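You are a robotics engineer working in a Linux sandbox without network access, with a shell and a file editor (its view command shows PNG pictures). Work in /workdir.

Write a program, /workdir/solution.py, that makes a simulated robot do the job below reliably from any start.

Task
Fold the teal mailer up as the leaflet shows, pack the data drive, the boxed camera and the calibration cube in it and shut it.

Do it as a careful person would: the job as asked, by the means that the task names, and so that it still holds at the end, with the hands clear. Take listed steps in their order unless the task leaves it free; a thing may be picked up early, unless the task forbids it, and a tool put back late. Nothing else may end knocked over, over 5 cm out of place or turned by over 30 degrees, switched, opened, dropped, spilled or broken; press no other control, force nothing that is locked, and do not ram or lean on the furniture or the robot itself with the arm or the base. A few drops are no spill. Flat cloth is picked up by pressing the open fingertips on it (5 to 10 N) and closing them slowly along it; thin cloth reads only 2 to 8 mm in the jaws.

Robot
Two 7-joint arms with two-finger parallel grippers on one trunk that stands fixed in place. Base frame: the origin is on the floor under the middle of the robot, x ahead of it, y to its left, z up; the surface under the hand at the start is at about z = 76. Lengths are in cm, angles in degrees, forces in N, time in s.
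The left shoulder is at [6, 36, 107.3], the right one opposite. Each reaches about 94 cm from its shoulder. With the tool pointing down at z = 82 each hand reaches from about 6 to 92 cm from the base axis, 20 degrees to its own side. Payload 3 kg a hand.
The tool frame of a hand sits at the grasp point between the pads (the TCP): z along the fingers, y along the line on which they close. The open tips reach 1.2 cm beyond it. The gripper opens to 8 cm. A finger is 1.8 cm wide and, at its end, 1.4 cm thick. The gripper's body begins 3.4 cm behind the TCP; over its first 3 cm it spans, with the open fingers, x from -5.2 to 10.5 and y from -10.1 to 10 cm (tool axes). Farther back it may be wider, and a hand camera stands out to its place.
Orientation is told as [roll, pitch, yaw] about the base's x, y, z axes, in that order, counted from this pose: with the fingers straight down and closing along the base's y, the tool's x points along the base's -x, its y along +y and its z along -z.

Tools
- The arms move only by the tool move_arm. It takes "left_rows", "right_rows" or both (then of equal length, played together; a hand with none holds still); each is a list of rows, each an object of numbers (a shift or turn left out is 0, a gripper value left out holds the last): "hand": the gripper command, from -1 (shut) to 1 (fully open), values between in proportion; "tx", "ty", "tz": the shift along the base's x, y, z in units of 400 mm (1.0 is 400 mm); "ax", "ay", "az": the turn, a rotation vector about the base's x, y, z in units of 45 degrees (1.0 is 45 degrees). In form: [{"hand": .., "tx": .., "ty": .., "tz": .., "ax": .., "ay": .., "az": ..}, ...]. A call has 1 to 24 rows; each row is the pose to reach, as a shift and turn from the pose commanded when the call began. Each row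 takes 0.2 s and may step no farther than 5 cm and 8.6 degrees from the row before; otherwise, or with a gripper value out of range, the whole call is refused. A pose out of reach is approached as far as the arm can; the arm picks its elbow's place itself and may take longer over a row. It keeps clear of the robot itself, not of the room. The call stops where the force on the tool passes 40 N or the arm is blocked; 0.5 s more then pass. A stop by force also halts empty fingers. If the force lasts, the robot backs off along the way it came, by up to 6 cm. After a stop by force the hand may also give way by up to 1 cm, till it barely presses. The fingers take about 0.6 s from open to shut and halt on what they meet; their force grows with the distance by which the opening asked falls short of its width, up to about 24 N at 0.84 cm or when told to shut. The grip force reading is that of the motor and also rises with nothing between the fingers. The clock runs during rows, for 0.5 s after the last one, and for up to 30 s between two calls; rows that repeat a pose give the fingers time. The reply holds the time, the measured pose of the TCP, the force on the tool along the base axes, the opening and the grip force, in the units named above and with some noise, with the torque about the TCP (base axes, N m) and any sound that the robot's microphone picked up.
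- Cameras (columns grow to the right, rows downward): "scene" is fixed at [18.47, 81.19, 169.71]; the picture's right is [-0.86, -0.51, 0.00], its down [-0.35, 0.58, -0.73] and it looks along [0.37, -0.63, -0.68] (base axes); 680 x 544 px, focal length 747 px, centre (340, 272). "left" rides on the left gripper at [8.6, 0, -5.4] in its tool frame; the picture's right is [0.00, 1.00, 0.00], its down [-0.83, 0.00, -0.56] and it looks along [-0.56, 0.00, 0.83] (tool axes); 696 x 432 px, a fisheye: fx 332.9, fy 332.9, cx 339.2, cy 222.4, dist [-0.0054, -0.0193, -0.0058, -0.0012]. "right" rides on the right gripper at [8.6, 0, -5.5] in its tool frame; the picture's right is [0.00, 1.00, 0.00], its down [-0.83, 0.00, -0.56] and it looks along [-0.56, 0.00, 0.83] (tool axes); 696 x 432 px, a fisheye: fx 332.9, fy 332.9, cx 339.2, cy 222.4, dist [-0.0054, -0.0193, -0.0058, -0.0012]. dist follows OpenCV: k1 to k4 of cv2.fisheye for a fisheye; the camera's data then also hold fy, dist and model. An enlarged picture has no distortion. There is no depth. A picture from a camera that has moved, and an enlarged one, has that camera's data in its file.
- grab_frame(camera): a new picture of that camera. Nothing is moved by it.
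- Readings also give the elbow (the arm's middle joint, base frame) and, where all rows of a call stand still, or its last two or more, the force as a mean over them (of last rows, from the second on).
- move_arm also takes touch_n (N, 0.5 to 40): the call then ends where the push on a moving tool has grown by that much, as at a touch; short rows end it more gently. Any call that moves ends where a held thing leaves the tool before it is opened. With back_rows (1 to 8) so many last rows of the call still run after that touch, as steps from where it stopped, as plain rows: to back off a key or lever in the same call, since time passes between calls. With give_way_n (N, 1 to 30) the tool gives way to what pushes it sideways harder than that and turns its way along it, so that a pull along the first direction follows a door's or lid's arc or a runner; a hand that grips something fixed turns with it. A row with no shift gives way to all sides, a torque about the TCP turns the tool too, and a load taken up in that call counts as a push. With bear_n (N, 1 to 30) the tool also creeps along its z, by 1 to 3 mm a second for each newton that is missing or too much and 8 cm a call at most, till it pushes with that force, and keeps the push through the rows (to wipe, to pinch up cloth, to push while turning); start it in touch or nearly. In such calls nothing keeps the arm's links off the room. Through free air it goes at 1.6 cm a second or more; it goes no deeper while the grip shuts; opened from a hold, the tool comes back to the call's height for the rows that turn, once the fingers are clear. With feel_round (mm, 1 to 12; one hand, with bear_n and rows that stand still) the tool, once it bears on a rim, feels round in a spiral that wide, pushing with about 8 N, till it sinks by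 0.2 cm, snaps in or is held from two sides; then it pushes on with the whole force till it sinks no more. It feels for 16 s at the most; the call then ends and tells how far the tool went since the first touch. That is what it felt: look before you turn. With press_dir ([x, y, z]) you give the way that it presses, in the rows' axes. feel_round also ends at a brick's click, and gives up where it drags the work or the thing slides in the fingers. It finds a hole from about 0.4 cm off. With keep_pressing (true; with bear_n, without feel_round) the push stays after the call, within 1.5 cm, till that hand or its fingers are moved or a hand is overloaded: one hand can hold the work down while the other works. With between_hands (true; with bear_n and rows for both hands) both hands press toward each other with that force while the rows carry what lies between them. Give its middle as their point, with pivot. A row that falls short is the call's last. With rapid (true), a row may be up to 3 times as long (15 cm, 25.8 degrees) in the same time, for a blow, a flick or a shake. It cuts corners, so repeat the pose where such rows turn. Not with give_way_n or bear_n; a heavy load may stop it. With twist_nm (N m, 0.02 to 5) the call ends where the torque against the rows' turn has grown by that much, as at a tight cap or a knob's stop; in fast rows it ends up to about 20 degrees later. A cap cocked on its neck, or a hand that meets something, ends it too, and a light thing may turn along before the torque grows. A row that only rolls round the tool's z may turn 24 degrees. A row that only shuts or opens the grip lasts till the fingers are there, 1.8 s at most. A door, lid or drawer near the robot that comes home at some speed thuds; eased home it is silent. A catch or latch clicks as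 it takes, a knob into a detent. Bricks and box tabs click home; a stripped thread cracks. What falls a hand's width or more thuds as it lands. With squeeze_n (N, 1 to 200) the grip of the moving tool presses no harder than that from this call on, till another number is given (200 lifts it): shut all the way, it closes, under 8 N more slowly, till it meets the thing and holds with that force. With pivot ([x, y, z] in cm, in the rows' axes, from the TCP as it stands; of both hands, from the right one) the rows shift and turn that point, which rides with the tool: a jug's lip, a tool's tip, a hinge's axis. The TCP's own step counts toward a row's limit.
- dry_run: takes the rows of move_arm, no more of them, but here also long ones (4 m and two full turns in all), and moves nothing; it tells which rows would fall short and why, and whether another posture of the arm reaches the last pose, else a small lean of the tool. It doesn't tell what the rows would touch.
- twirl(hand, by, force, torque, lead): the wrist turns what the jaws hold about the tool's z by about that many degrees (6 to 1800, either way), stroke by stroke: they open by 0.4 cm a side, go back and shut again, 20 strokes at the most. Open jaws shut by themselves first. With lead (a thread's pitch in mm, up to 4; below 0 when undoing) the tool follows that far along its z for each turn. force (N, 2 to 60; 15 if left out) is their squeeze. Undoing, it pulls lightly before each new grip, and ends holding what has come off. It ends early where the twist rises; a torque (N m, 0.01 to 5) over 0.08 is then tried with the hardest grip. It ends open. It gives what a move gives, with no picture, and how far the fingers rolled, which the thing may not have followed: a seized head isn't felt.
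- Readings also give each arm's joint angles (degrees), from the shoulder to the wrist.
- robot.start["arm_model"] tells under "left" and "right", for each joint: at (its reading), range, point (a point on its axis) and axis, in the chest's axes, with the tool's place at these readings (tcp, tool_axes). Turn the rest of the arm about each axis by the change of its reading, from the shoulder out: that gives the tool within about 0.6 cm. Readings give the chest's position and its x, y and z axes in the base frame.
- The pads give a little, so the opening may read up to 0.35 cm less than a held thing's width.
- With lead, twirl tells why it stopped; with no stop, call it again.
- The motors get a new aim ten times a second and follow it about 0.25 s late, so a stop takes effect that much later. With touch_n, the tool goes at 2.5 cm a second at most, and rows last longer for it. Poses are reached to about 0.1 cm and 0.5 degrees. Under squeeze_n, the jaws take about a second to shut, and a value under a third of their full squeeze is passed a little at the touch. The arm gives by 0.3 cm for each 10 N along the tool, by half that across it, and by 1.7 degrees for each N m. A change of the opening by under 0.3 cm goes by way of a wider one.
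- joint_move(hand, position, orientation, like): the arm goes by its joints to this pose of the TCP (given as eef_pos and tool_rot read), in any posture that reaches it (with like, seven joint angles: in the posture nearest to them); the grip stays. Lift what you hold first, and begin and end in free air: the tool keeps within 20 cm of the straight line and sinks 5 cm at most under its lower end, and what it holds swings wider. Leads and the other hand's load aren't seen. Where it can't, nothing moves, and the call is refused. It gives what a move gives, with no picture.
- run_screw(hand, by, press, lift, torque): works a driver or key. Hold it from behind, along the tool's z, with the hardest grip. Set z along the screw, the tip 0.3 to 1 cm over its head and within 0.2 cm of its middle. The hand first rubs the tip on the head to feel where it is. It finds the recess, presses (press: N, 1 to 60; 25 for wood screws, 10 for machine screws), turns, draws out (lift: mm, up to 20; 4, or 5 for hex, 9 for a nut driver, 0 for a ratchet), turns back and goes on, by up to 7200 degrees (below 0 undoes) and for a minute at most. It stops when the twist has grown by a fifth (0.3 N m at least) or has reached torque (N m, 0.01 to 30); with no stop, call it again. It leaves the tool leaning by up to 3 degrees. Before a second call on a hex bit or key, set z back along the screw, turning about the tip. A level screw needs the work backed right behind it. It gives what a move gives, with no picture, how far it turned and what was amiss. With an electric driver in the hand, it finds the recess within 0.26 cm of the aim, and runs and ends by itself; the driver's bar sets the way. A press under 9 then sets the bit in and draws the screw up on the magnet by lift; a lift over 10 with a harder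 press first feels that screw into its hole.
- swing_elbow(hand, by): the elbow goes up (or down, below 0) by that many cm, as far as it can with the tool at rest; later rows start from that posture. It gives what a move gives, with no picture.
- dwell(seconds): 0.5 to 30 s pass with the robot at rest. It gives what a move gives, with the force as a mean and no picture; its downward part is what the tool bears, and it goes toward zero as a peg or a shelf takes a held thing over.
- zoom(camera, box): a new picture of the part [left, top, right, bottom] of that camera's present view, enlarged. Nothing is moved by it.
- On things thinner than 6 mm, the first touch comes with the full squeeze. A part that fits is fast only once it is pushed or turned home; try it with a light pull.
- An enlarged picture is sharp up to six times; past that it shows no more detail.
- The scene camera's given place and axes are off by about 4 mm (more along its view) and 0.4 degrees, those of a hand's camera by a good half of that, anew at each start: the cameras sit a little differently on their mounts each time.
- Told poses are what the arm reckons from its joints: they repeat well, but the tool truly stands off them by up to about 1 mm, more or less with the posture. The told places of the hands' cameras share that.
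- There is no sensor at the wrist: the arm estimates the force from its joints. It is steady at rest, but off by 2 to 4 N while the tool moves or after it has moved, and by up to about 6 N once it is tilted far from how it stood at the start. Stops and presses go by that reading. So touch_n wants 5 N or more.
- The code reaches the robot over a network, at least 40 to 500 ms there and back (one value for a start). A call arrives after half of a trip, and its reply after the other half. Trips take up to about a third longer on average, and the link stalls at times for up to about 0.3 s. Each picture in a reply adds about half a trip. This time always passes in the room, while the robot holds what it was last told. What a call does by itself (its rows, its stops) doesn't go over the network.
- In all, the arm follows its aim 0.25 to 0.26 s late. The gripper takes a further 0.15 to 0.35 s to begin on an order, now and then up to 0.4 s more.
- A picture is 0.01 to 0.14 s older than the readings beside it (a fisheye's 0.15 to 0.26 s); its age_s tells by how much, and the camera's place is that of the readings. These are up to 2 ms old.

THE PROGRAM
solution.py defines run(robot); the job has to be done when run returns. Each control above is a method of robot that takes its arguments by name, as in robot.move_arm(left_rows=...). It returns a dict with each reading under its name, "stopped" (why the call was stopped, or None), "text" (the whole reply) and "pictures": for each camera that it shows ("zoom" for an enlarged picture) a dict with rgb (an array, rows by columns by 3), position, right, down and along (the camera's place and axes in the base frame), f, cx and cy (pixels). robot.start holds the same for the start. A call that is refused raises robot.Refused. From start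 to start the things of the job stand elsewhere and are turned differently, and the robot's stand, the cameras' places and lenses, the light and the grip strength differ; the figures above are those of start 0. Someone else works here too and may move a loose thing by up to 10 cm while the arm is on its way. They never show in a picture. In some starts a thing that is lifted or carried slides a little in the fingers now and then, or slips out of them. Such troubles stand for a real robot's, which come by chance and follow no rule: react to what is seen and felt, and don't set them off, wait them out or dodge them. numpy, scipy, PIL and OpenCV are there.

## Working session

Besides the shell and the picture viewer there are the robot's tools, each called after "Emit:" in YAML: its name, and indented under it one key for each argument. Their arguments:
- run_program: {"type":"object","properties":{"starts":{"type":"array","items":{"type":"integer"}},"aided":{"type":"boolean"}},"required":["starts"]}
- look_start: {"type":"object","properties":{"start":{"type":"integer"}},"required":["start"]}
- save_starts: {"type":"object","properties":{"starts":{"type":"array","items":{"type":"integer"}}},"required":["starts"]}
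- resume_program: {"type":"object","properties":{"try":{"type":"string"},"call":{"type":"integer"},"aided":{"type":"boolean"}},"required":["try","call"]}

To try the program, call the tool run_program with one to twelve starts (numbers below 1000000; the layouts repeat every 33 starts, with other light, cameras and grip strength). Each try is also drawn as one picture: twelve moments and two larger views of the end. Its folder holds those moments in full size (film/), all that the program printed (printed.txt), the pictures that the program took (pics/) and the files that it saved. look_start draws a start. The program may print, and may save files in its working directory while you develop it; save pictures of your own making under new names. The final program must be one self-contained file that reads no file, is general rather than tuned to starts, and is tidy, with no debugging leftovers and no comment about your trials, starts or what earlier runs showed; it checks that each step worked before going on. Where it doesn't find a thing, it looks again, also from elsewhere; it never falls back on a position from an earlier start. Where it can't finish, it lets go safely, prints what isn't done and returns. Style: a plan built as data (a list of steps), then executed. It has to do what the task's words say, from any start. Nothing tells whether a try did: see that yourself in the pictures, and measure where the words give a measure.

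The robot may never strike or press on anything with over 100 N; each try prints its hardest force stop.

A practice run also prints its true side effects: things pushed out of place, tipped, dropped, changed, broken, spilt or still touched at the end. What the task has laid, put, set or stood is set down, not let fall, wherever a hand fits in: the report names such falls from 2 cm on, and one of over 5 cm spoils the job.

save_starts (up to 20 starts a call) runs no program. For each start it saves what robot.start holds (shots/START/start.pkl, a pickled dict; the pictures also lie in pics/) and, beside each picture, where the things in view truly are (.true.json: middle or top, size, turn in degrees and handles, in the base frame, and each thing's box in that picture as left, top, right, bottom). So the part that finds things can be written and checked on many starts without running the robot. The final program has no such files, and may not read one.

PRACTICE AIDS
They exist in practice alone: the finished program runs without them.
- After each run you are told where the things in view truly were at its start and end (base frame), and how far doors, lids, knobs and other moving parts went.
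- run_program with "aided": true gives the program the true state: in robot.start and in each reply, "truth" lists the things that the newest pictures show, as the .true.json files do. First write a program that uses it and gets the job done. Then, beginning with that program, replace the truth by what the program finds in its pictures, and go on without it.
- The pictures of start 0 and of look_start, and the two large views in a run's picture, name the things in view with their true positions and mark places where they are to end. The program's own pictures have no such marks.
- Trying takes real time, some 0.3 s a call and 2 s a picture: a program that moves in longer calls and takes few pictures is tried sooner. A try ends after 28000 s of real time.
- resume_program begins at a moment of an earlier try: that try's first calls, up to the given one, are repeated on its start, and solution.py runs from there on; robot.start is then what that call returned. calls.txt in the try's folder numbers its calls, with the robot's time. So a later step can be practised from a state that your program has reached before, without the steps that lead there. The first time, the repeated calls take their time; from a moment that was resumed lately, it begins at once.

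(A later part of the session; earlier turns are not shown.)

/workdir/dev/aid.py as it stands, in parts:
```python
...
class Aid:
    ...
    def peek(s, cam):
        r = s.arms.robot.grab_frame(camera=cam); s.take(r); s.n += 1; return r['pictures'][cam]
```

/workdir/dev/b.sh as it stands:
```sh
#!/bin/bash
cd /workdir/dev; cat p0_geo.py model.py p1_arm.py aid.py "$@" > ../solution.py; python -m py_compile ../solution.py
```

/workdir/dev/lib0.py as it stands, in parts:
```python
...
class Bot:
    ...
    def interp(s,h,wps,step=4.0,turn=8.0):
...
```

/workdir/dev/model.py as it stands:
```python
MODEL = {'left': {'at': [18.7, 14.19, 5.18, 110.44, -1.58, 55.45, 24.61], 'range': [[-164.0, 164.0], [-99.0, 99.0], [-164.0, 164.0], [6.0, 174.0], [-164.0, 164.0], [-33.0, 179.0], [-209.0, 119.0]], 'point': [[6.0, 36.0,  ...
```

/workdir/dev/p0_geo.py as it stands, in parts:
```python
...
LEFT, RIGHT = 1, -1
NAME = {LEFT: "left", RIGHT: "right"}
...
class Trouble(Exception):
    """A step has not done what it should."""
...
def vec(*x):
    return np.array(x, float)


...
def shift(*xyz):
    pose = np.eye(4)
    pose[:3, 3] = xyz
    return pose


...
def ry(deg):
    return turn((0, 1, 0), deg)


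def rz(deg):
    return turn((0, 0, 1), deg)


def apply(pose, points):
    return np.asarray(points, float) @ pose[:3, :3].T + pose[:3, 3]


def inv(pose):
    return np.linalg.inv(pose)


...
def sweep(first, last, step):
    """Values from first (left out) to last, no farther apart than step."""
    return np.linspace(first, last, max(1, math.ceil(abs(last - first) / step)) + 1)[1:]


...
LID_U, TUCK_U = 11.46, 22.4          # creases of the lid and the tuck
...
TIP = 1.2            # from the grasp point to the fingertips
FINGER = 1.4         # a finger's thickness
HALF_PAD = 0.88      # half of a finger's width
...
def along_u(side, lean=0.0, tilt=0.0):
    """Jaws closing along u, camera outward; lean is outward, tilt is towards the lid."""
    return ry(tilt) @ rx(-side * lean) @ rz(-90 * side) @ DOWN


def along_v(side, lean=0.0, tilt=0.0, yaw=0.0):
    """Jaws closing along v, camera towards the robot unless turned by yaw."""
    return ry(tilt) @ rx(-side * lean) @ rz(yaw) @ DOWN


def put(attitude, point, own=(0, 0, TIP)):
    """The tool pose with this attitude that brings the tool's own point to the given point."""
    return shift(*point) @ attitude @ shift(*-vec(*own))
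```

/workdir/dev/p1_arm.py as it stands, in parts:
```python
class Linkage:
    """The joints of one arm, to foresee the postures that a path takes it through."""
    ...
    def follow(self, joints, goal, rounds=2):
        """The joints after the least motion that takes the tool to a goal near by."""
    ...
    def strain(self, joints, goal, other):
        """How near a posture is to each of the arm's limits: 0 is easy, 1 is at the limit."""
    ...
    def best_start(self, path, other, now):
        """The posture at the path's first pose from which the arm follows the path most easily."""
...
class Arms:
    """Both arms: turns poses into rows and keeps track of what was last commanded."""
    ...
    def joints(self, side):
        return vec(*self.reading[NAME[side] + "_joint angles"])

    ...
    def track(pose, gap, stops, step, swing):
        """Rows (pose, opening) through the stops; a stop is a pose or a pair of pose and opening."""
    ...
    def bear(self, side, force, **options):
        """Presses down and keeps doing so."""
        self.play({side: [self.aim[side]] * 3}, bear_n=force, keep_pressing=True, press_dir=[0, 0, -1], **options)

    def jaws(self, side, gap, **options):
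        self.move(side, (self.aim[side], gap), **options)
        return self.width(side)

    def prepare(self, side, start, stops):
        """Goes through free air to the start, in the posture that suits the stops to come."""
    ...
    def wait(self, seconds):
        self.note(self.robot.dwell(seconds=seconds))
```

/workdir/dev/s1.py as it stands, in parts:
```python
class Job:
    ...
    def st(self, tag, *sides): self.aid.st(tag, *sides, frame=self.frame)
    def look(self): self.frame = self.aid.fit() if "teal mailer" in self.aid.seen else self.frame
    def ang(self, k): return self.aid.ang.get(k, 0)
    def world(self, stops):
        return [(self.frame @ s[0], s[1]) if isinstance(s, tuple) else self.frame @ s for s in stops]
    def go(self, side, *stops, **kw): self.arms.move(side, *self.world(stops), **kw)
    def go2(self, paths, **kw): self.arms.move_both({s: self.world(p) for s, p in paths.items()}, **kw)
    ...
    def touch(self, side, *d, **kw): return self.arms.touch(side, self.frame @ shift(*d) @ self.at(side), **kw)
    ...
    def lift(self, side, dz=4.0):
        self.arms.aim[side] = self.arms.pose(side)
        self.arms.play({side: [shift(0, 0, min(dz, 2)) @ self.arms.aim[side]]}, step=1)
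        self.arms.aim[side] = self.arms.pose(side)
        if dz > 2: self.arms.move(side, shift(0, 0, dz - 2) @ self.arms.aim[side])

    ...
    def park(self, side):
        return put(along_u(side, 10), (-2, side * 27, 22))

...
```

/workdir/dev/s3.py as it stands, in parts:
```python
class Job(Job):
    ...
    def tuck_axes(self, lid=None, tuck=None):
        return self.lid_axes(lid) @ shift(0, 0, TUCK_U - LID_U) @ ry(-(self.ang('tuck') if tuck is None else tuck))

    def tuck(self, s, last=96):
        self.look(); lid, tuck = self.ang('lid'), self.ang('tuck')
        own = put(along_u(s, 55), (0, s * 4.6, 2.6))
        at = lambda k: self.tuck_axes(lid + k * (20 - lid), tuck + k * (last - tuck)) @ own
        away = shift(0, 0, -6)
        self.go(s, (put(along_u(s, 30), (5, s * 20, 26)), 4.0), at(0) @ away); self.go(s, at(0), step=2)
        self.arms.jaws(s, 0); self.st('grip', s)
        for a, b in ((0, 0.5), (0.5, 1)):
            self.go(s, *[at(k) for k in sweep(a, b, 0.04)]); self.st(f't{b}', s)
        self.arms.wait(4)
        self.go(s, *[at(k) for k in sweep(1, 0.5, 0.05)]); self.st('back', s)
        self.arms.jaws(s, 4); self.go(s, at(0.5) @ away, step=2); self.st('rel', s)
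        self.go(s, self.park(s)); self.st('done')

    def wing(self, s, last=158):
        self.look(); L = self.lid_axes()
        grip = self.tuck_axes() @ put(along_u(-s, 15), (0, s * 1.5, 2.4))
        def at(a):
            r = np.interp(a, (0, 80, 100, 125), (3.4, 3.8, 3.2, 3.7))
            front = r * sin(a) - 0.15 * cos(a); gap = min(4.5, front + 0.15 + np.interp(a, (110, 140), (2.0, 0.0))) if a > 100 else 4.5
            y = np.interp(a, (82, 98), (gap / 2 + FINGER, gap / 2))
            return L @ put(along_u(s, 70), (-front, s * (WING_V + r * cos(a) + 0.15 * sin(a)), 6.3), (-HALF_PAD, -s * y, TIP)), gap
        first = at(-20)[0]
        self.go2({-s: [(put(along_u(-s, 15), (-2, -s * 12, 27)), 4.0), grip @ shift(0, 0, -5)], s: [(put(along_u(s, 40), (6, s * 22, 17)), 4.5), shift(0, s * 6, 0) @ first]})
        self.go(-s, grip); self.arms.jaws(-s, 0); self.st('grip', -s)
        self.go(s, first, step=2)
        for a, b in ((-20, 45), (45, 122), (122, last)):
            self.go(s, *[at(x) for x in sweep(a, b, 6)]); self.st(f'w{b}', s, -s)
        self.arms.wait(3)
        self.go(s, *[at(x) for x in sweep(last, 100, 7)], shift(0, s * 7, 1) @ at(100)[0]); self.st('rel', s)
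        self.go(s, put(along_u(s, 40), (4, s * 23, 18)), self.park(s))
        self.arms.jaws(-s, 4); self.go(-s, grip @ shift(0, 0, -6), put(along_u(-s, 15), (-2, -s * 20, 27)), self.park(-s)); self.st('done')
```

View /workdir/runs/056_start0/film.png

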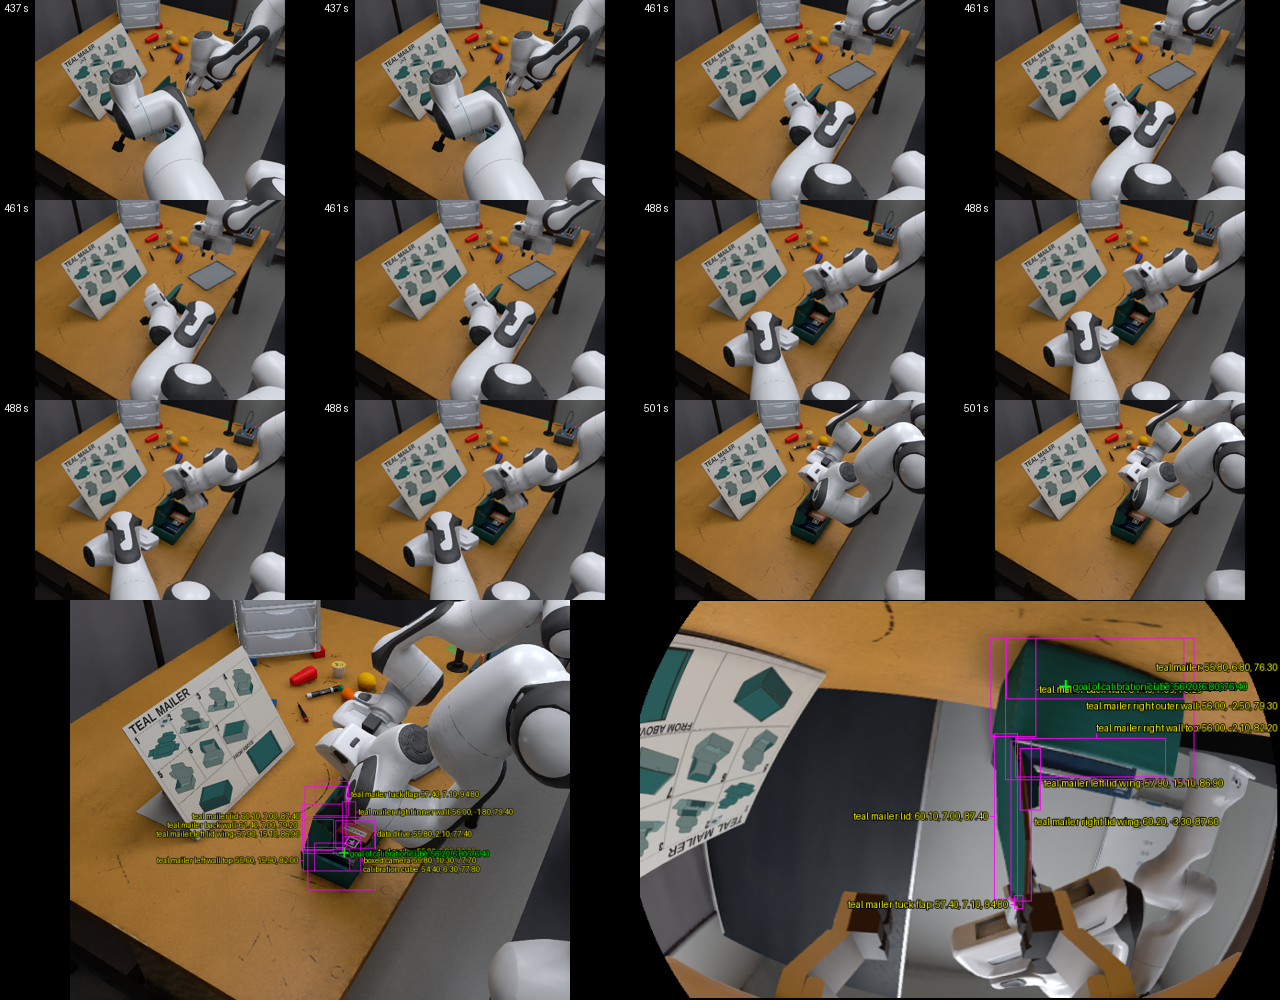

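```bash
cd /workdir/dev; cat p0_geo.py model.py p1_arm.py > /tmp/core.py; cat > k2.py <<'EOF'
exec(open('/tmp/core.py').read())
import time
np.set_printoptions(precision=1,suppress=True,linewidth=170)
K={s:Linkage(MODEL[NAME[s]],(0,0,107.3)) for s in NAME}
far=(np.array([[0,0,300.]]),np.array([1.]))
def trial(s,F,poses):
    path=[F@p for p in poses]; path=[path[0]]+[p for p,_ in Arms.track(path[0],0,path[1:],6,12)]
    c,q=K[s].best_start(path,far,K[s].at); q0=q; w=0; lo=99
    for p in path: q=K[s].follow(q,p); w=np.maximum(w,K[s].strain(q,p,far)); lo=min(lo,q[5])
    return f'c{c:.2f} q6min {lo:.0f}'
def tk(lid,t): return shift(6.05,0,5.95)@ry(4-lid)@shift(0,0,10.94)@ry(-t)
for xy in ((48,5),(55,7),(62,7)):
  F=shift(*xy,76)
  for s in (1,-1):
    out=f'{xy} {s}: '
    for lean,v,lid,t in ((15,2,-15,70),(15,2,0,75),(40,2,0,80),(55,4.6,0,85)):
        own=put(along_u(s,lean),(0,s*v,2.8))
        out+=f' [{lean},{lid},{t}: '+trial(s,F,[shift(0,0,8)@tk(0,0)@own]+[tk(lid*k,t*k)@own for k in np.linspace(0,1,9)])+']'
    print(out)
EOF
time python k2.py
```

```text
(48, 5) 1:  [15,-15,70: c0.09 q6min 40] [15,0,75: c0.48 q6min 40] [40,0,80: c4.03 q6min 21] [55,0,85: c2.18 q6min 45]
(48, 5) -1:  [15,-15,70: c0.09 q6min 25] [15,0,75: c0.10 q6min 44] [40,0,80: c11.45 q6min 35] [55,0,85: c2.48 q6min 38]
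(55, 7) 1:  [15,-15,70: c0.09 q6min 37] [15,0,75: c0.89 q6min 37] [40,0,80: c2.78 q6min 26] [55,0,85: c1.63 q6min 49]
(55, 7) -1:  [15,-15,70: c0.08 q6min 28] [15,0,75: c0.09 q6min 27] [40,0,80: c11.89 q6min 4] [55,0,85: c2.15 q6min 37]
(62, 7) 1:  [15,-15,70: c0.08 q6min 34] [15,0,75: c0.99 q6min 34] [40,0,80: c2.07 q6min 29] [55,0,85: c1.39 q6min 51]
(62, 7) -1:  [15,-15,70: c0.08 q6min 26] [15,0,75: c0.11 q6min 26] [40,0,80: c4.95 q6min 10] [55,0,85: c1.71 q6min 39]
real	0m3.003s
user	0m3.032s
sys	0m0.056s
```

```bash
cd /workdir/dev; python - <<'EOF'
t=open('s3.py').read()
a=t.index("    def tuck(self"); b=t.index("    def wing(self")
t=t[:a]+'''    def prepare(self, s, start, stops):
        self.arms.prepare(s, self.frame @ start, self.world(stops)); print('plan', self.aid.plan, self.arms.joints(s))

    def hold_wall(self, s):
        self.look()
        spot = put(along_u(s, 40), (0, s * 9.5, 6.15))
        self.go(s, (shift(0, s * 6, 6) @ spot, 7.0), shift(0, 0, 0.9) @ spot)
        if not self.touch(s, 0, 0, -1.6, force=8): raise Trouble('no wall')
        self.arms.bear(s, 22); self.st('hold', s)

    def tuck(self, s, last=78):
        self.look(); lid, tuck = self.ang('lid'), self.ang('tuck')
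        own = put(along_u(s, 15), (0, s * 1.0, 2.4))
        at = lambda k: self.tuck_axes(lid + k * (0 - lid), tuck + k * (last - tuck)) @ own
        away = shift(0, 0, -5)
        stroke = [at(k) for k in sweep(0, 1, 0.05)]
        self.prepare(s, shift(-3, s * 12, 9) @ at(0), [at(0) @ away, at(0)] + stroke)
        self.go(s, (at(0) @ away, 4.0)); self.go(s, at(0), step=2)
        self.arms.jaws(s, 0); self.st('grip', s)
        self.go(s, *stroke); self.st('t1', s, -s)
        self.arms.wait(4)
        self.go(s, *[at(k) for k in sweep(1, 0.5, 0.05)]); self.st('back', s)
        self.arms.jaws(s, 4); self.go(s, at(0.5) @ away, step=2); self.st('rel', s)

    def close(self, s):
        gap, r = 4.0, 3.5; v = s * 1.5
        def at(lid, tuck, r=r, corner=-1, tilt=-10):
            point = apply(self.tuck_axes(lid, tuck), (0.15, v, r))
            return put(along_v(s, 0, tilt), point, (corner * HALF_PAD, 0, TIP))
        lid, tuck = self.ang('lid'), self.ang('tuck')
        first = at(lid - 8, tuck, 4.0, 1)
        def path(*states):
            return [at(*(a + k * (vec(*b) - a))) for a, b in zip(map(np.array, states), states[1:]) for k in sweep(0, 1, 4 / max(4, abs(vec(*b) - a).max()))]
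        p1 = [at(l, tuck + 12 * min(1, (l - lid) / 25), 4.2, 1) for l in sweep(lid, 45, 4)]
        p2 = path((48, tuck + 14), (56, tuck + 16), (59, 80)); p3 = path((59, 80), (59, 110)); p4 = path((59, 110), (70, 106))
        self.prepare(s, shift(-3, s * 10, 9) @ first, [shift(0, 0, 5) @ first, first] + p1 + p2 + p3 + p4)
        self.go(s, (shift(0, 0, 5) @ first, gap), first)
        for n, p in enumerate((p1, p2, p3, p4)):
            self.go(s, *p); self.st(f'p{n + 1}', s, -s)
        self.go(s, shift(-2, 0, 0.3) @ p4[-1], step=1); self.st('off', s)
        top = lambda u, w: put(along_v(s), (u, v, w))
        self.go(s, top(-8.5, 13), top(-3.8, 13)); self.st('above', s)
        for w in (9, 7.5, 6.6, 6.2, 6.0):
            self.go(s, *[top(-3.8, w)], step=0.5); self.st(f'w{w}', s)
        self.arms.wait(3); self.lift(s, 8); self.st('free', s)
        self.lift(-s, 3); self.go2({s: [self.park(s)], -s: [shift(0, -s * 6, 4) @ self.at(-s), self.park(-s)]}); self.arms.wait(20); self.st('end')

'''+t[b:]
open('s3.py','w').write(t)
EOF
cat > t3.py <<'EOF'
def run(robot):
    j = Job(robot); j.frame = shift(55.4, 7.1, 76) @ rz(-1); j.aid.ang.update({'front': 89, 'back': 86, 'lid': 1})
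    try:
        j.wing(LEFT); j.wing(RIGHT); j.hold_wall(LEFT); j.tuck(RIGHT); j.close(RIGHT)
    except (Trouble, robot.Refused) as e: print('TROUBLE', str(e)[-250:]); j.st('end', LEFT, RIGHT)
EOF
./b.sh s1.py s2.py s3.py t3.py
```

```text
(no output)
```

Emit:
resume_program:
  try: "053_start0"
  call: 188
  aided: true

```text
start 0: the program ran to its end; ended at 585 s after 56 calls; force stops 0; side effects: none; picture: runs/057_start0/film.png
truly, at the start (base frame, cm): teal mailer middle [54.8, 1.2, 76.1], turned -105.0 degrees; data drive middle [54.7, -36.3, 77.3], turned -25.0 degrees; teal mailer inside top [55.1, 1.1, 76.3], turned -105.0 degrees; boxed camera middle [57.4, -29.3, 77.7], turned -18.0 degrees; calibration cube middle [52.2, -42.8, 77.8], turned -9.0 degrees; teal mailer left outer wall middle [58.0, 13.0, 76.1], turned to -0.0 degrees (shut 90.0, open 0.0); teal mailer left back ear middle [65.9, 10.0, 76.1], turned to 0.0 degrees (shut 90.0, open 0.0); teal mailer left wall top middle [58.9, 16.1, 76.1], turned to 0.0 degrees (shut 90.0, open 0.0); teal mailer left inner wall middle [59.7, 19.2, 76.1], turned to 0.0 degrees (shut 90.0, open 0.0); teal mailer left front ear middle [49.7, 14.5, 76.1], turned to -0.0 degrees (shut 90.0, open 0.0); teal mailer back wall middle [63.0, -1.1, 76.1], turned to -0.0 degrees (shut 90.0, open 0.0); teal mailer left lid wing middle [73.9, 6.6, 76.1], turned to 0.0 degrees (shut 90.0, open 0.0); teal mailer front wall middle [46.5, 3.5, 76.1], turned to 0.0 degrees (shut 90.0, open 0.0); teal mailer lid middle [71.1, -3.3, 76.1], turned to -0.0 degrees (shut 90.0, open 0.0); post tray middle [54.7, -36.3, 76.6], turned -21.0 degrees; teal mailer right back ear middle [59.8,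 -12.1, 76.1], turned to 0.0 degrees (shut 90.0, open 0.0)
truly, at the end (base frame, cm): teal mailer middle [55.5, 7.0, 76.1], turned -92.0 degrees; data drive middle [55.9, 2.3, 77.2], turned -1.0 degrees; teal mailer inside top [55.9, 7.0, 76.3], turned -92.0 degrees; boxed camera middle [55.9, 10.4, 77.6], turned -1.0 degrees; calibration cube middle [54.4, 6.5, 77.7], turned -2.0 degrees; teal mailer right lid wing middle [57.9, -1.2, 86.7], turned to 91.0 degrees (shut 90.0, open 0.0); teal mailer left lid wing middle [58.4, 15.1, 86.7], turned to 91.2 degrees (shut 90.0, open 0.0); teal mailer right wall top middle [55.2, -2.0, 82.0], turned to 82.6 degrees (shut 90.0, open 0.0); teal mailer left wall top middle [55.7, 16.0, 82.0], turned to 84.0 degrees (shut 90.0, open 0.0); teal mailer right outer wall middle [55.2, -2.4, 79.1], turned to 89.5 degrees (shut 90.0, open 0.0); teal mailer right front ear middle [52.0, -1.9, 79.0], turned to 89.5 degrees (shut 90.0, open 0.0); teal mailer left outer wall middle [55.8, 16.3, 79.1], turned to 89.5 degrees (shut 90.0, open 0.0); teal mailer right inner wall middle [55.3, -1.6, 79.2], turned to 96.6 degrees (shut 90.0, open 0.0); teal mailer left front ear middle [52.5, 16.1, 79.0], turned to 89.5 degrees (shut 90.0, open 0.0); teal mailer right back ear middle [58.7, -2.1, 79.2], turned to 89.5 degrees (shut 90.0, open 0.0); teal mailer left inner wall middle [55.7, 15.6, 79.2], turned to 95.3 degrees (shut 90.0, open 0.0)
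truly, parts that move: teal mailer left outer wall turns from 90 (shut) to 0 (open) degrees: -0 at the start, -0 to 90.4 on the way, 89.5 at the end; teal mailer left back ear turns from 90 (shut) to 0 (open) degrees: 0 at the start, 0 to 90.2 on the way, 89.4 at the end; teal mailer left wall top turns from 90 (shut) to 0 (open) degrees: 0 at the start, 0 to 84 on the way, 84 at the end; teal mailer left inner wall turns from 90 (shut) to 0 (open) degrees: 0 at the start, 0 to 95.3 on the way, 95.3 at the end; teal mailer left front ear turns from 90 (shut) to 0 (open) degrees: -0 at the start, -0 to 90.1 on the way, 89.5 at the end; teal mailer back wall turns from 90 (shut) to 0 (open) degrees: -0 at the start, -0 to 91.3 on the way, 91.3 at the end; teal mailer left lid wing turns from 90 (shut) to 0 (open) degrees: 0 at the start, 0 to 158.4 on the way, 91.2 at the end; teal mailer front wall turns from 90 (shut) to 0 (open) degrees: 0 at the start, 0 to 88.8 on the way, 88.7 at the end
-38.32,  64.06, -34.65])) [-46.2  45.4  86.8 109.8 -36.2  63.3 -36. ]
#31 grip R[ 6.73 -1.22 20.39] F[0. 0. 1.] g0.3 e-37 | F=89 B=86 Lw=91 Lo=90 Lt=84 Li=95 Rw=91 | d0.00,0.00,0.0
#32 t1 R[ 3.3  -1.24 17.87] F[-4.  1.  4.] g0.3 e-30 L[ 0.02 10.39  6.65] F[-0.  4. 23.] g7.0 e56 | F=89 B=86 T=77 Lw=91 Lo=90 Lt=84 Li=95 Rw=91 | d0.03,-0.03,-0.0
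#34 back R[ 4.58 -1.23 19.77] F[-1.  2.  2.] g0.3 e-34 | F=89 B=86 T=39 Lw=91 Lo=90 Lt=84 Li=95 Rw=91 | d0.03,-0.03,-0.0
#36 rel R[ 1.83 -2.63 23.62] F[-2.  0.  0.] g4.0 e-34 | F=89 B=86 T=39 Lw=91 Lo=90 Lt=84 Li=95 Rw=91 | d0.03,-0.03,-0.0
plan (np.float64(0.055038073210781586), array([-35.83,  26.86,  76.57, 109.26, -37.67,  61.09,  57.08])) [-34.3  24.3  73.9 109.4 -34.6  59.7  55.3]
#39 p1 R[-4.7  -1.46 15.56] F[-1. -1.  3.] g4.0 e-33 L[ 0.05 10.41  6.61] F[ 1.  2. 22.] g7.0 e56 | F=89 B=91 Lid=35 T=63 Lw=91 Lo=90 Lt=84 Li=95 Rw=91 | d0.02,-0.07,-0.3
#40 p2 R[-6.71 -1.44 10.95] F[-4. -1.  4.] g4.0 e-32 L[ 0.06 10.41  6.61] F[ 0.  2. 22.] g7.0 e56 | F=89 B?91 Lid=55 T=82 Lw=91 Lo=90 Lt=84 Li=95 Rw=91 | d0.01,-0.11,-0.4
#41 p3 R[-5.12 -1.4   9.91] F[-5.  0.  2.] g4.0 e-32 L[ 0.07 10.41  6.6 ] F[ 0.  1. 21.] g7.0 e56 | F=89 B?91 Lid=38 T=109 Lw=91 Lo=90 Lt=84 Li=95 Rw=91 | d0.10,-0.09,0.0
#42 p4 R[-5.79 -1.48  8.26] F[-6. -2.  8.] g4.0 e-31 L[ 0.07 10.42  6.61] F[ 1.  1. 21.] g7.0 e56 | F=89 B?91 Lid=48 T=86 Lw=91 Lo=90 Lt=84 Li=95 Rw=91 | d0.10,-0.09,0.0
#43 off R[-7.73 -1.47  8.26] F[-0.  0.  1.] g4.0 e-31 | F=89 B?91 Lid=46 T=67 Lw=91 Lo=90 Lt=84 Li=95 Rw?91 | d0.10,-0.09,0.0
#44 above R[-3.81 -1.45 14.18] F[-1.  1. -0.] g4.0 e-33 | F=89 B?91 Lid=27 T=57 Lw=91 Lo=90 Lt=84 Li=95 Rw=91 | d0.10,-0.09,0.0
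#45 w9 R[-3.88 -1.41 10.66] F[-8. -5. 13.] g4.0 e-33 | F=89 B?91 Lid=30 T=106 Lw=91 Lo=90 Lt=84 Li=95 Rw=91 | d0.10,-0.09,0.0
#46 w7.5 R[-3.85 -1.39  8.78] F[-3.  0.  3.] g4.0 e-32 | F=89 B?91 Lid=26 T=137 Lw=91 Lo=90 Lt=84 Li=95 Rw=91 | d0.10,-0.09,0.0
#47 w6.6 R[-3.82 -1.47  7.89] F[-3.  1.  3.] g4.0 e-32 | F=89 B?91 Lid=25 T=142 Lw=91 Lo=90 Lt=84 Li=95 Rw?91 | d0.10,-0.09,0.0
#48 w6.2 R[-3.85 -1.42  7.4 ] F[-3. -0.  2.] g4.0 e-32 | F=89 B?91 Lid=25 T=144 Lw=91 Lo=90 Lt=84 Li=95 Rw?91 | d0.10,-0.09,0.0
#49 w6.0 R[-3.82 -1.49  7.28] F[-3. -1.  2.] g4.0 e-32 | F=89 B?91 Lid?25 T=144 Lw=91 Lo=90 Lt=84 Li=95 Rw?91 | d0.10,-0.09,0.0
#52 free R[-3.83 -1.54 15.16] F[-1.  0.  0.] g4.0 e-34 | F=89 B?91 Lid=23 T=85 Lw=91 Lo=90 Lt=84 Li=95 Rw=91 | d0.10,-0.09,0.0
#56 end | F?89 B?91 Lid?23 T?85 Lw=91 Rw=91 | d0.07,-0.19,-0.1
```

```bash
cd /workdir/dev; python - <<'EOF'
t=open('s3.py').read()
a=t.index("    def close(self"); b=t.index("    def wing(self")
t=t[:a]+'''    def close(self, s):
        gap, tilt, v = 5.15, -9, 0.0
        att = along_u(s, 0, tilt)
        lid_at = lambda shut: shift(5.55, 0, 5.96) @ ry(-shut)
        tuck_at = lambda shut, bent: lid_at(shut) @ shift(0, 0, TUCK_U - LID_U) @ ry(-bent)
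        def on_tuck(shut, bent, r):
            outer = FINGER * np.interp(shut + bent, (90, 108), (1, 0))
            return put(att, apply(tuck_at(shut, bent), (0.15, v, r + outer * 0.6)), (0, -s * (gap / 2 + outer), TIP))
        def both(shut, bent):
            """The rear finger on the lid and the front finger on the tuck."""
            poses = [on_tuck(shut, bent, r) for r in np.arange(1, 4.6, 0.02)]
            return min(poses, key=lambda p: abs(apply(inv(lid_at(shut)) @ p, (0, s * gap / 2, TIP))[0] - 0.15))
        def path(f, *states):
            return [f(*(a + k * (b - a))) for a, b in zip(np.array(states), np.array(states[1:])) for k in sweep(0, 1, 4 / max(4, abs(b - a).max()))]
        shut, bent = self.ang('lid') + self.ang('back') - 90, self.ang('tuck')
        first = on_tuck(shut - 8, bent, 3.5)
        p1 = path(on_tuck, (shut - 8, bent, 3.5), (shut + 2, bent, 3.5), (30, bent + 16, 3.5), (50, bent + 20, 3.5), (55, 80, 3.5))
        p2 = path(both, (55, 85), (55, 112)); p3 = path(both, (55, 112), (62, 112), (72, 104))
        wide = lambda shut: (put(att, apply(lid_at(shut), (0.15, v, 6.0)), (0, s * 3.5, TIP)), 7.0)
        self.prepare(s, shift(-3, s * 10, 9) @ first, [shift(0, 0, 5) @ first, first] + p1 + p2 + p3)
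        self.go(s, (shift(0, 0, 5) @ first, gap), first)
        for n, p in enumerate((p1, p2, p3)):
            self.go(s, *p); self.st(f'p{n + 1}', s, -s)
        self.go(s, *[wide(72)] * 3); self.st('wide', s)
        for a, b in ((72, 82), (82, 90), (90, 93)):
            self.go(s, *[wide(x) for x in sweep(a, b, 2)]); self.st(f's{b}', s)
        self.arms.wait(3); self.lift(s, 8); self.st('free', s)
        self.go(s, (put(along_u(s), (-4.2, v, 9)), 0.0)); self.touch(s, 0, 0, -3.5, force=12); self.st('press', s); self.lift(s, 8); self.st('free', s)
        self.lift(-s, 3); self.go2({s: [self.park(s)], -s: [shift(0, -s * 6, 4) @ self.at(-s), self.park(-s)]}); self.arms.wait(20); self.aid.peek('scene'); self.st('end')

'''+t[b:]
open('s3.py','w').write(t)
EOF
cat > t3.py <<'EOF'
def run(robot):
    j = Job(robot); j.frame = shift(55.5, 7.1, 76) @ rz(-1.3); j.aid.ang.update({'front': 89, 'back': 86, 'lid': 1, 'tuck': 39})
    try:
        j.arms.bear(LEFT, 22); j.look(); j.close(RIGHT)
    except (Trouble, robot.Refused) as e: print('TROUBLE', str(e)[-250:]); j.st('end', LEFT, RIGHT)
EOF
./b.sh s1.py s2.py s3.py t3.py; head -30 ../runs/057_start0/printed.txt | cut -c1-170 | grep -E "w158|rel|done|hold"
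```

```text
#7 w158 L[ 5.59  6.18 11.86] F[2. 3. 1.] g1.7 e60 R[ 6.81  1.07 20.47] F[-1. -2.  1.] g0.3 e-17 | F=89 B=86 Lw=158 | d-0.15,-0.13,0.3
#9 rel L[ 5.3  16.1  12.86] F[ 3. -1.  3.] g4.5 e64 | F?89 B=86 Lw=91 | d-0.05,0.01,-0.4
#12 done | F?89 B?86 Lw=91 | d0.05,0.05,-0.3
#19 w158 R[ 5.57 -6.25 11.91] F[-0. -1.  4.] g1.7 e-22 L[ 6.77 -1.19 20.38] F[ 4. -0. -1.] g0.3 e41 | F=89 B=86 Lw=91 Rw=158 | d-0.20,0.04,0.0
#21 rel R[  5.34 -16.11  12.82] F[1. 2. 5.] g4.5 e-26 | F?89 B=86 Lw=91 Rw=91 | d0.01,0.02,-0.7
#24 done | F?89 B?86 Lw=91 Rw=91 | d0.00,0.00,0.0
#27 hold L[-0.05 10.28  6.84] F[-2. -0. 19.] g7.0 e55 | F=89 B=86 Lw=91 Rw?91 | d-0.01,-0.01,-0.3
#36 rel R[ 1.83 -2.63 23.62] F[-2.  0.  0.] g4.0 e-34 | F=89 B=86 T=39 Lw=91 Lo=90 Lt=84 Li=95 Rw=91 | d0.03,-0.03,-0.0
```

Emit:
resume_program:
  try: "057_start0"
  call: 224
  aided: true

```text
start 0: the program ran to its end; ended at 591 s after 22 calls; force stops 0; side effects: none; picture: runs/058_start0/film.png
truly, at the start (base frame, cm): teal mailer middle [54.8, 1.2, 76.1], turned -105.0 degrees; data drive middle [54.7, -36.3, 77.3], turned -25.0 degrees; teal mailer inside top [55.1, 1.1, 76.3], turned -105.0 degrees; boxed camera middle [57.4, -29.3, 77.7], turned -18.0 degrees; calibration cube middle [52.2, -42.8, 77.8], turned -9.0 degrees; teal mailer left outer wall middle [58.0, 13.0, 76.1], turned to -0.0 degrees (shut 90.0, open 0.0); teal mailer left back ear middle [65.9, 10.0, 76.1], turned to 0.0 degrees (shut 90.0, open 0.0); teal mailer left wall top middle [58.9, 16.1, 76.1], turned to 0.0 degrees (shut 90.0, open 0.0); teal mailer left inner wall middle [59.7, 19.2, 76.1], turned to 0.0 degrees (shut 90.0, open 0.0); teal mailer left front ear middle [49.7, 14.5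, 76.1], turned to -0.0 degrees (shut 90.0, open 0.0); teal mailer back wall middle [63.0, -1.1, 76.1], turned to -0.0 degrees (shut 90.0, open 0.0); teal mailer left lid wing middle [73.9, 6.6, 76.1], turned to 0.0 degrees (shut 90.0, open 0.0); teal mailer front wall middle [46.5, 3.5, 76.1], turned to 0.0 degrees (shut 90.0, open 0.0); teal mailer lid middle [71.1, -3.3, 76.1], turned to -0.0 degrees (shut 90.0, open 0.0); post tray middle [54.7, -36.3, 76.6], turned -21.0 degrees; teal mailer right back ear middle [59.8, -12.1, 76.1], turned to 0.0 degrees (shut 90.0, open 0.0)
truly, at the end (base frame, cm): teal mailer middle [55.5, 7.0, 76.1], turned -92.0 degrees; data drive middle [55.8, 2.3, 77.2], turned -2.0 degrees; teal mailer inside top [55.9, 7.0, 76.3], turned -92.0 degrees; boxed camera middle [55.9, 10.5, 77.6], turned -2.0 degrees; calibration cube middle [54.4, 6.5, 77.7], turned -2.0 degrees; teal mailer right wall top middle [55.2, -2.0, 82.0], turned to 82.6 degrees (shut 90.0, open 0.0); teal mailer left wall top middle [55.7, 16.0, 82.0], turned to 84.0 degrees (shut 90.0, open 0.0); teal mailer right outer wall middle [55.2, -2.3, 79.1], turned to 89.6 degrees (shut 90.0, open 0.0); teal mailer left outer wall middle [55.8, 16.4, 79.1], turned to 89.5 degrees (shut 90.0, open 0.0); teal mailer right front ear middle [51.9, -1.9, 79.0], turned to 89.5 degrees (shut 90.0, open 0.0); teal mailer right inner wall middle [55.2, -1.6, 79.2], turned to 96.6 degrees (shut 90.0, open 0.0); teal mailer right lid wing middle [55.2, -1.1, 79.6], turned to 91.0 degrees (shut 90.0, open 0.0); teal mailer left lid wing middle [55.7, 15.2, 79.6], turned to 91.2 degrees (shut 90.0, open 0.0); teal mailer right back ear middle [58.3, -2.1, 78.9], turned to 89.5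 degrees (shut 90.0, open 0.0); post tray middle [54.7, -36.3, 76.6], turned -21.0 degrees; teal mailer lid middle [55.5, 7.0, 81.7], turned to 91.1 degrees (shut 90.0, open 0.0)
truly, parts that move: teal mailer left outer wall turns from 90 (shut) to 0 (open) degrees: -0 at the start, -0 to 90.4 on the way, 89.5 at the end; teal mailer left back ear turns from 90 (shut) to 0 (open) degrees: 0 at the start, 0 to 90 on the way, 89.5 at the end; teal mailer left wall top turns from 90 (shut) to 0 (open) degrees: 0 at the start, 0 to 84 on the way, 84 at the end; teal mailer left inner wall turns from 90 (shut) to 0 (open) degrees: 0 at the start, 0 to 95.3 on the way, 95.2 at the end; teal mailer left front ear turns from 90 (shut) to 0 (open) degrees: -0 at the start, -0 to 90.1 on the way, 89.6 at the end; teal mailer back wall turns from 90 (shut) to 0 (open) degrees: -0 at the start, -0 to 91.3 on the way, 91.3 at the end; teal mailer left lid wing turns from 90 (shut) to 0 (open) degrees: 0 at the start, 0 to 158.4 on the way, 91.2 at the end; teal mailer front wall turns from 90 (shut) to 0 (open) degrees: 0 at the start, 0 to 88.8 on the way, 88.6 at the end
plan (np.float64(0.05221505196158345), array([-25.39,  27.93,  67.1 , 101.31, -35.25,  63.94, -35.66])) [-24.6  27.5  66.3 101.2 -34.9  64.  -35.8]
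#4 p1 R[-3.77 -0.01 11.52] F[-4. -2.  4.] g5.2 e-31 L[ 0.03 10.47  6.64] F[ 2. -0. 21.] g7.0 e56 | F=89 B?86 Lid=54 T=77 Lw=91 Lo=90 Lt=84 Li=95 Rw=91 Rt=83 Ri?97 | d-0.02,-0.08,-0.4
#5 p2 R[-2.1  -0.   10.43] F[-6. -1.  4.] g5.2 e-31 L[ 0.03 10.46  6.63] F[-0.  3. 22.] g7.0 e56 | F=89 B?86 Lid=54 T=110 Lw=91 Lo=90 Lt=84 Li=95 Rw=91 Rt=83 Ri?97 | d-0.02,-0.08,-0.4
#6 p3 R[-2.79 -0.03  8.91] F[-1. -0.  6.] g5.3 e-30 L[ 0.04 10.46  6.63] F[ 0.  2. 22.] g7.0 e55 | F=89 B?86 Lid=68 T=103 Lw=91 Lo=90 Lt=84 Li=95 Rw=91 Rt=83 Ri?97 | d-0.02,-0.08,-0.4
#7 wide R[-3.73 -0.03  8.59] F[ 0. -0. -0.] g7.0 e-30 | F=89 B?86 Lid=72 T=102 Lw=91 Lo=90 Lt=84 Li=95 Rw=91 Rt=83 Ri?97 | d-0.02,-0.08,-0.4
#8 s82 R[-3.93 -0.02  7.75] F[-1. -1.  4.] g7.0 e-30 | F=89 B?86 Lid=79 T=98 Lw=91 Lo=90 Lt=84 Li=95 Rw=91 Rt=83 Ri?97 | d-0.02,-0.08,-0.4
#9 s90 R[-4.05 -0.03  6.82] F[-1.  1.  3.] g7.0 e-30 | F=89 B?86 Lid=88 T=92 Lw=91 Lo=90 Lt=84 Li=95 Rw=91 Rt?83 Ri?97 | d-0.02,-0.08,-0.4
#10 s93 R[-4.08 -0.04  6.5 ] F[0. 1. 4.] g7.0 e-30 | F=89 B?86 Lid=91 T=89 Lw=91 Lo=90 Lt=84 Li=95 Rw=91 Rt?83 Ri?97 | d-0.02,-0.08,-0.4
#13 free R[-4.11 -0.04 14.38] F[-0.  0. -1.] g7.0 e-31 | F=89 B=91 Lid=91 T=88 Lw=91 Lo=90 Lt=84 Li=95 Rw?91 Rt=83 Ri?97 | d-0.01,-0.07,-0.3
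#15 press R[-4.2 -0.   6.9] F[-0. -2.  5.] g0.0 e-31 | F=89 B?91 Lid=91 T=88 Lw=91 Lo=90 Lt=84 Li=95 Rw=91 Rt?83 Ri?97 | d-0.02,-0.08,-0.4
#17 free R[-4.21 -0.   14.72] F[-1.  1. -1.] g0.0 e-32 | F=89 B=91 Lid=91 T=88 Lw=91 Lo=90 Lt=84 Li=95 Rw?91 Rt=83 Ri?97 | d-0.01,-0.07,-0.3
#22 end | F?89 B?91 Lid?91 T?88 Lw=91 Rw=91 | d0.04,-0.16,-0.0
```

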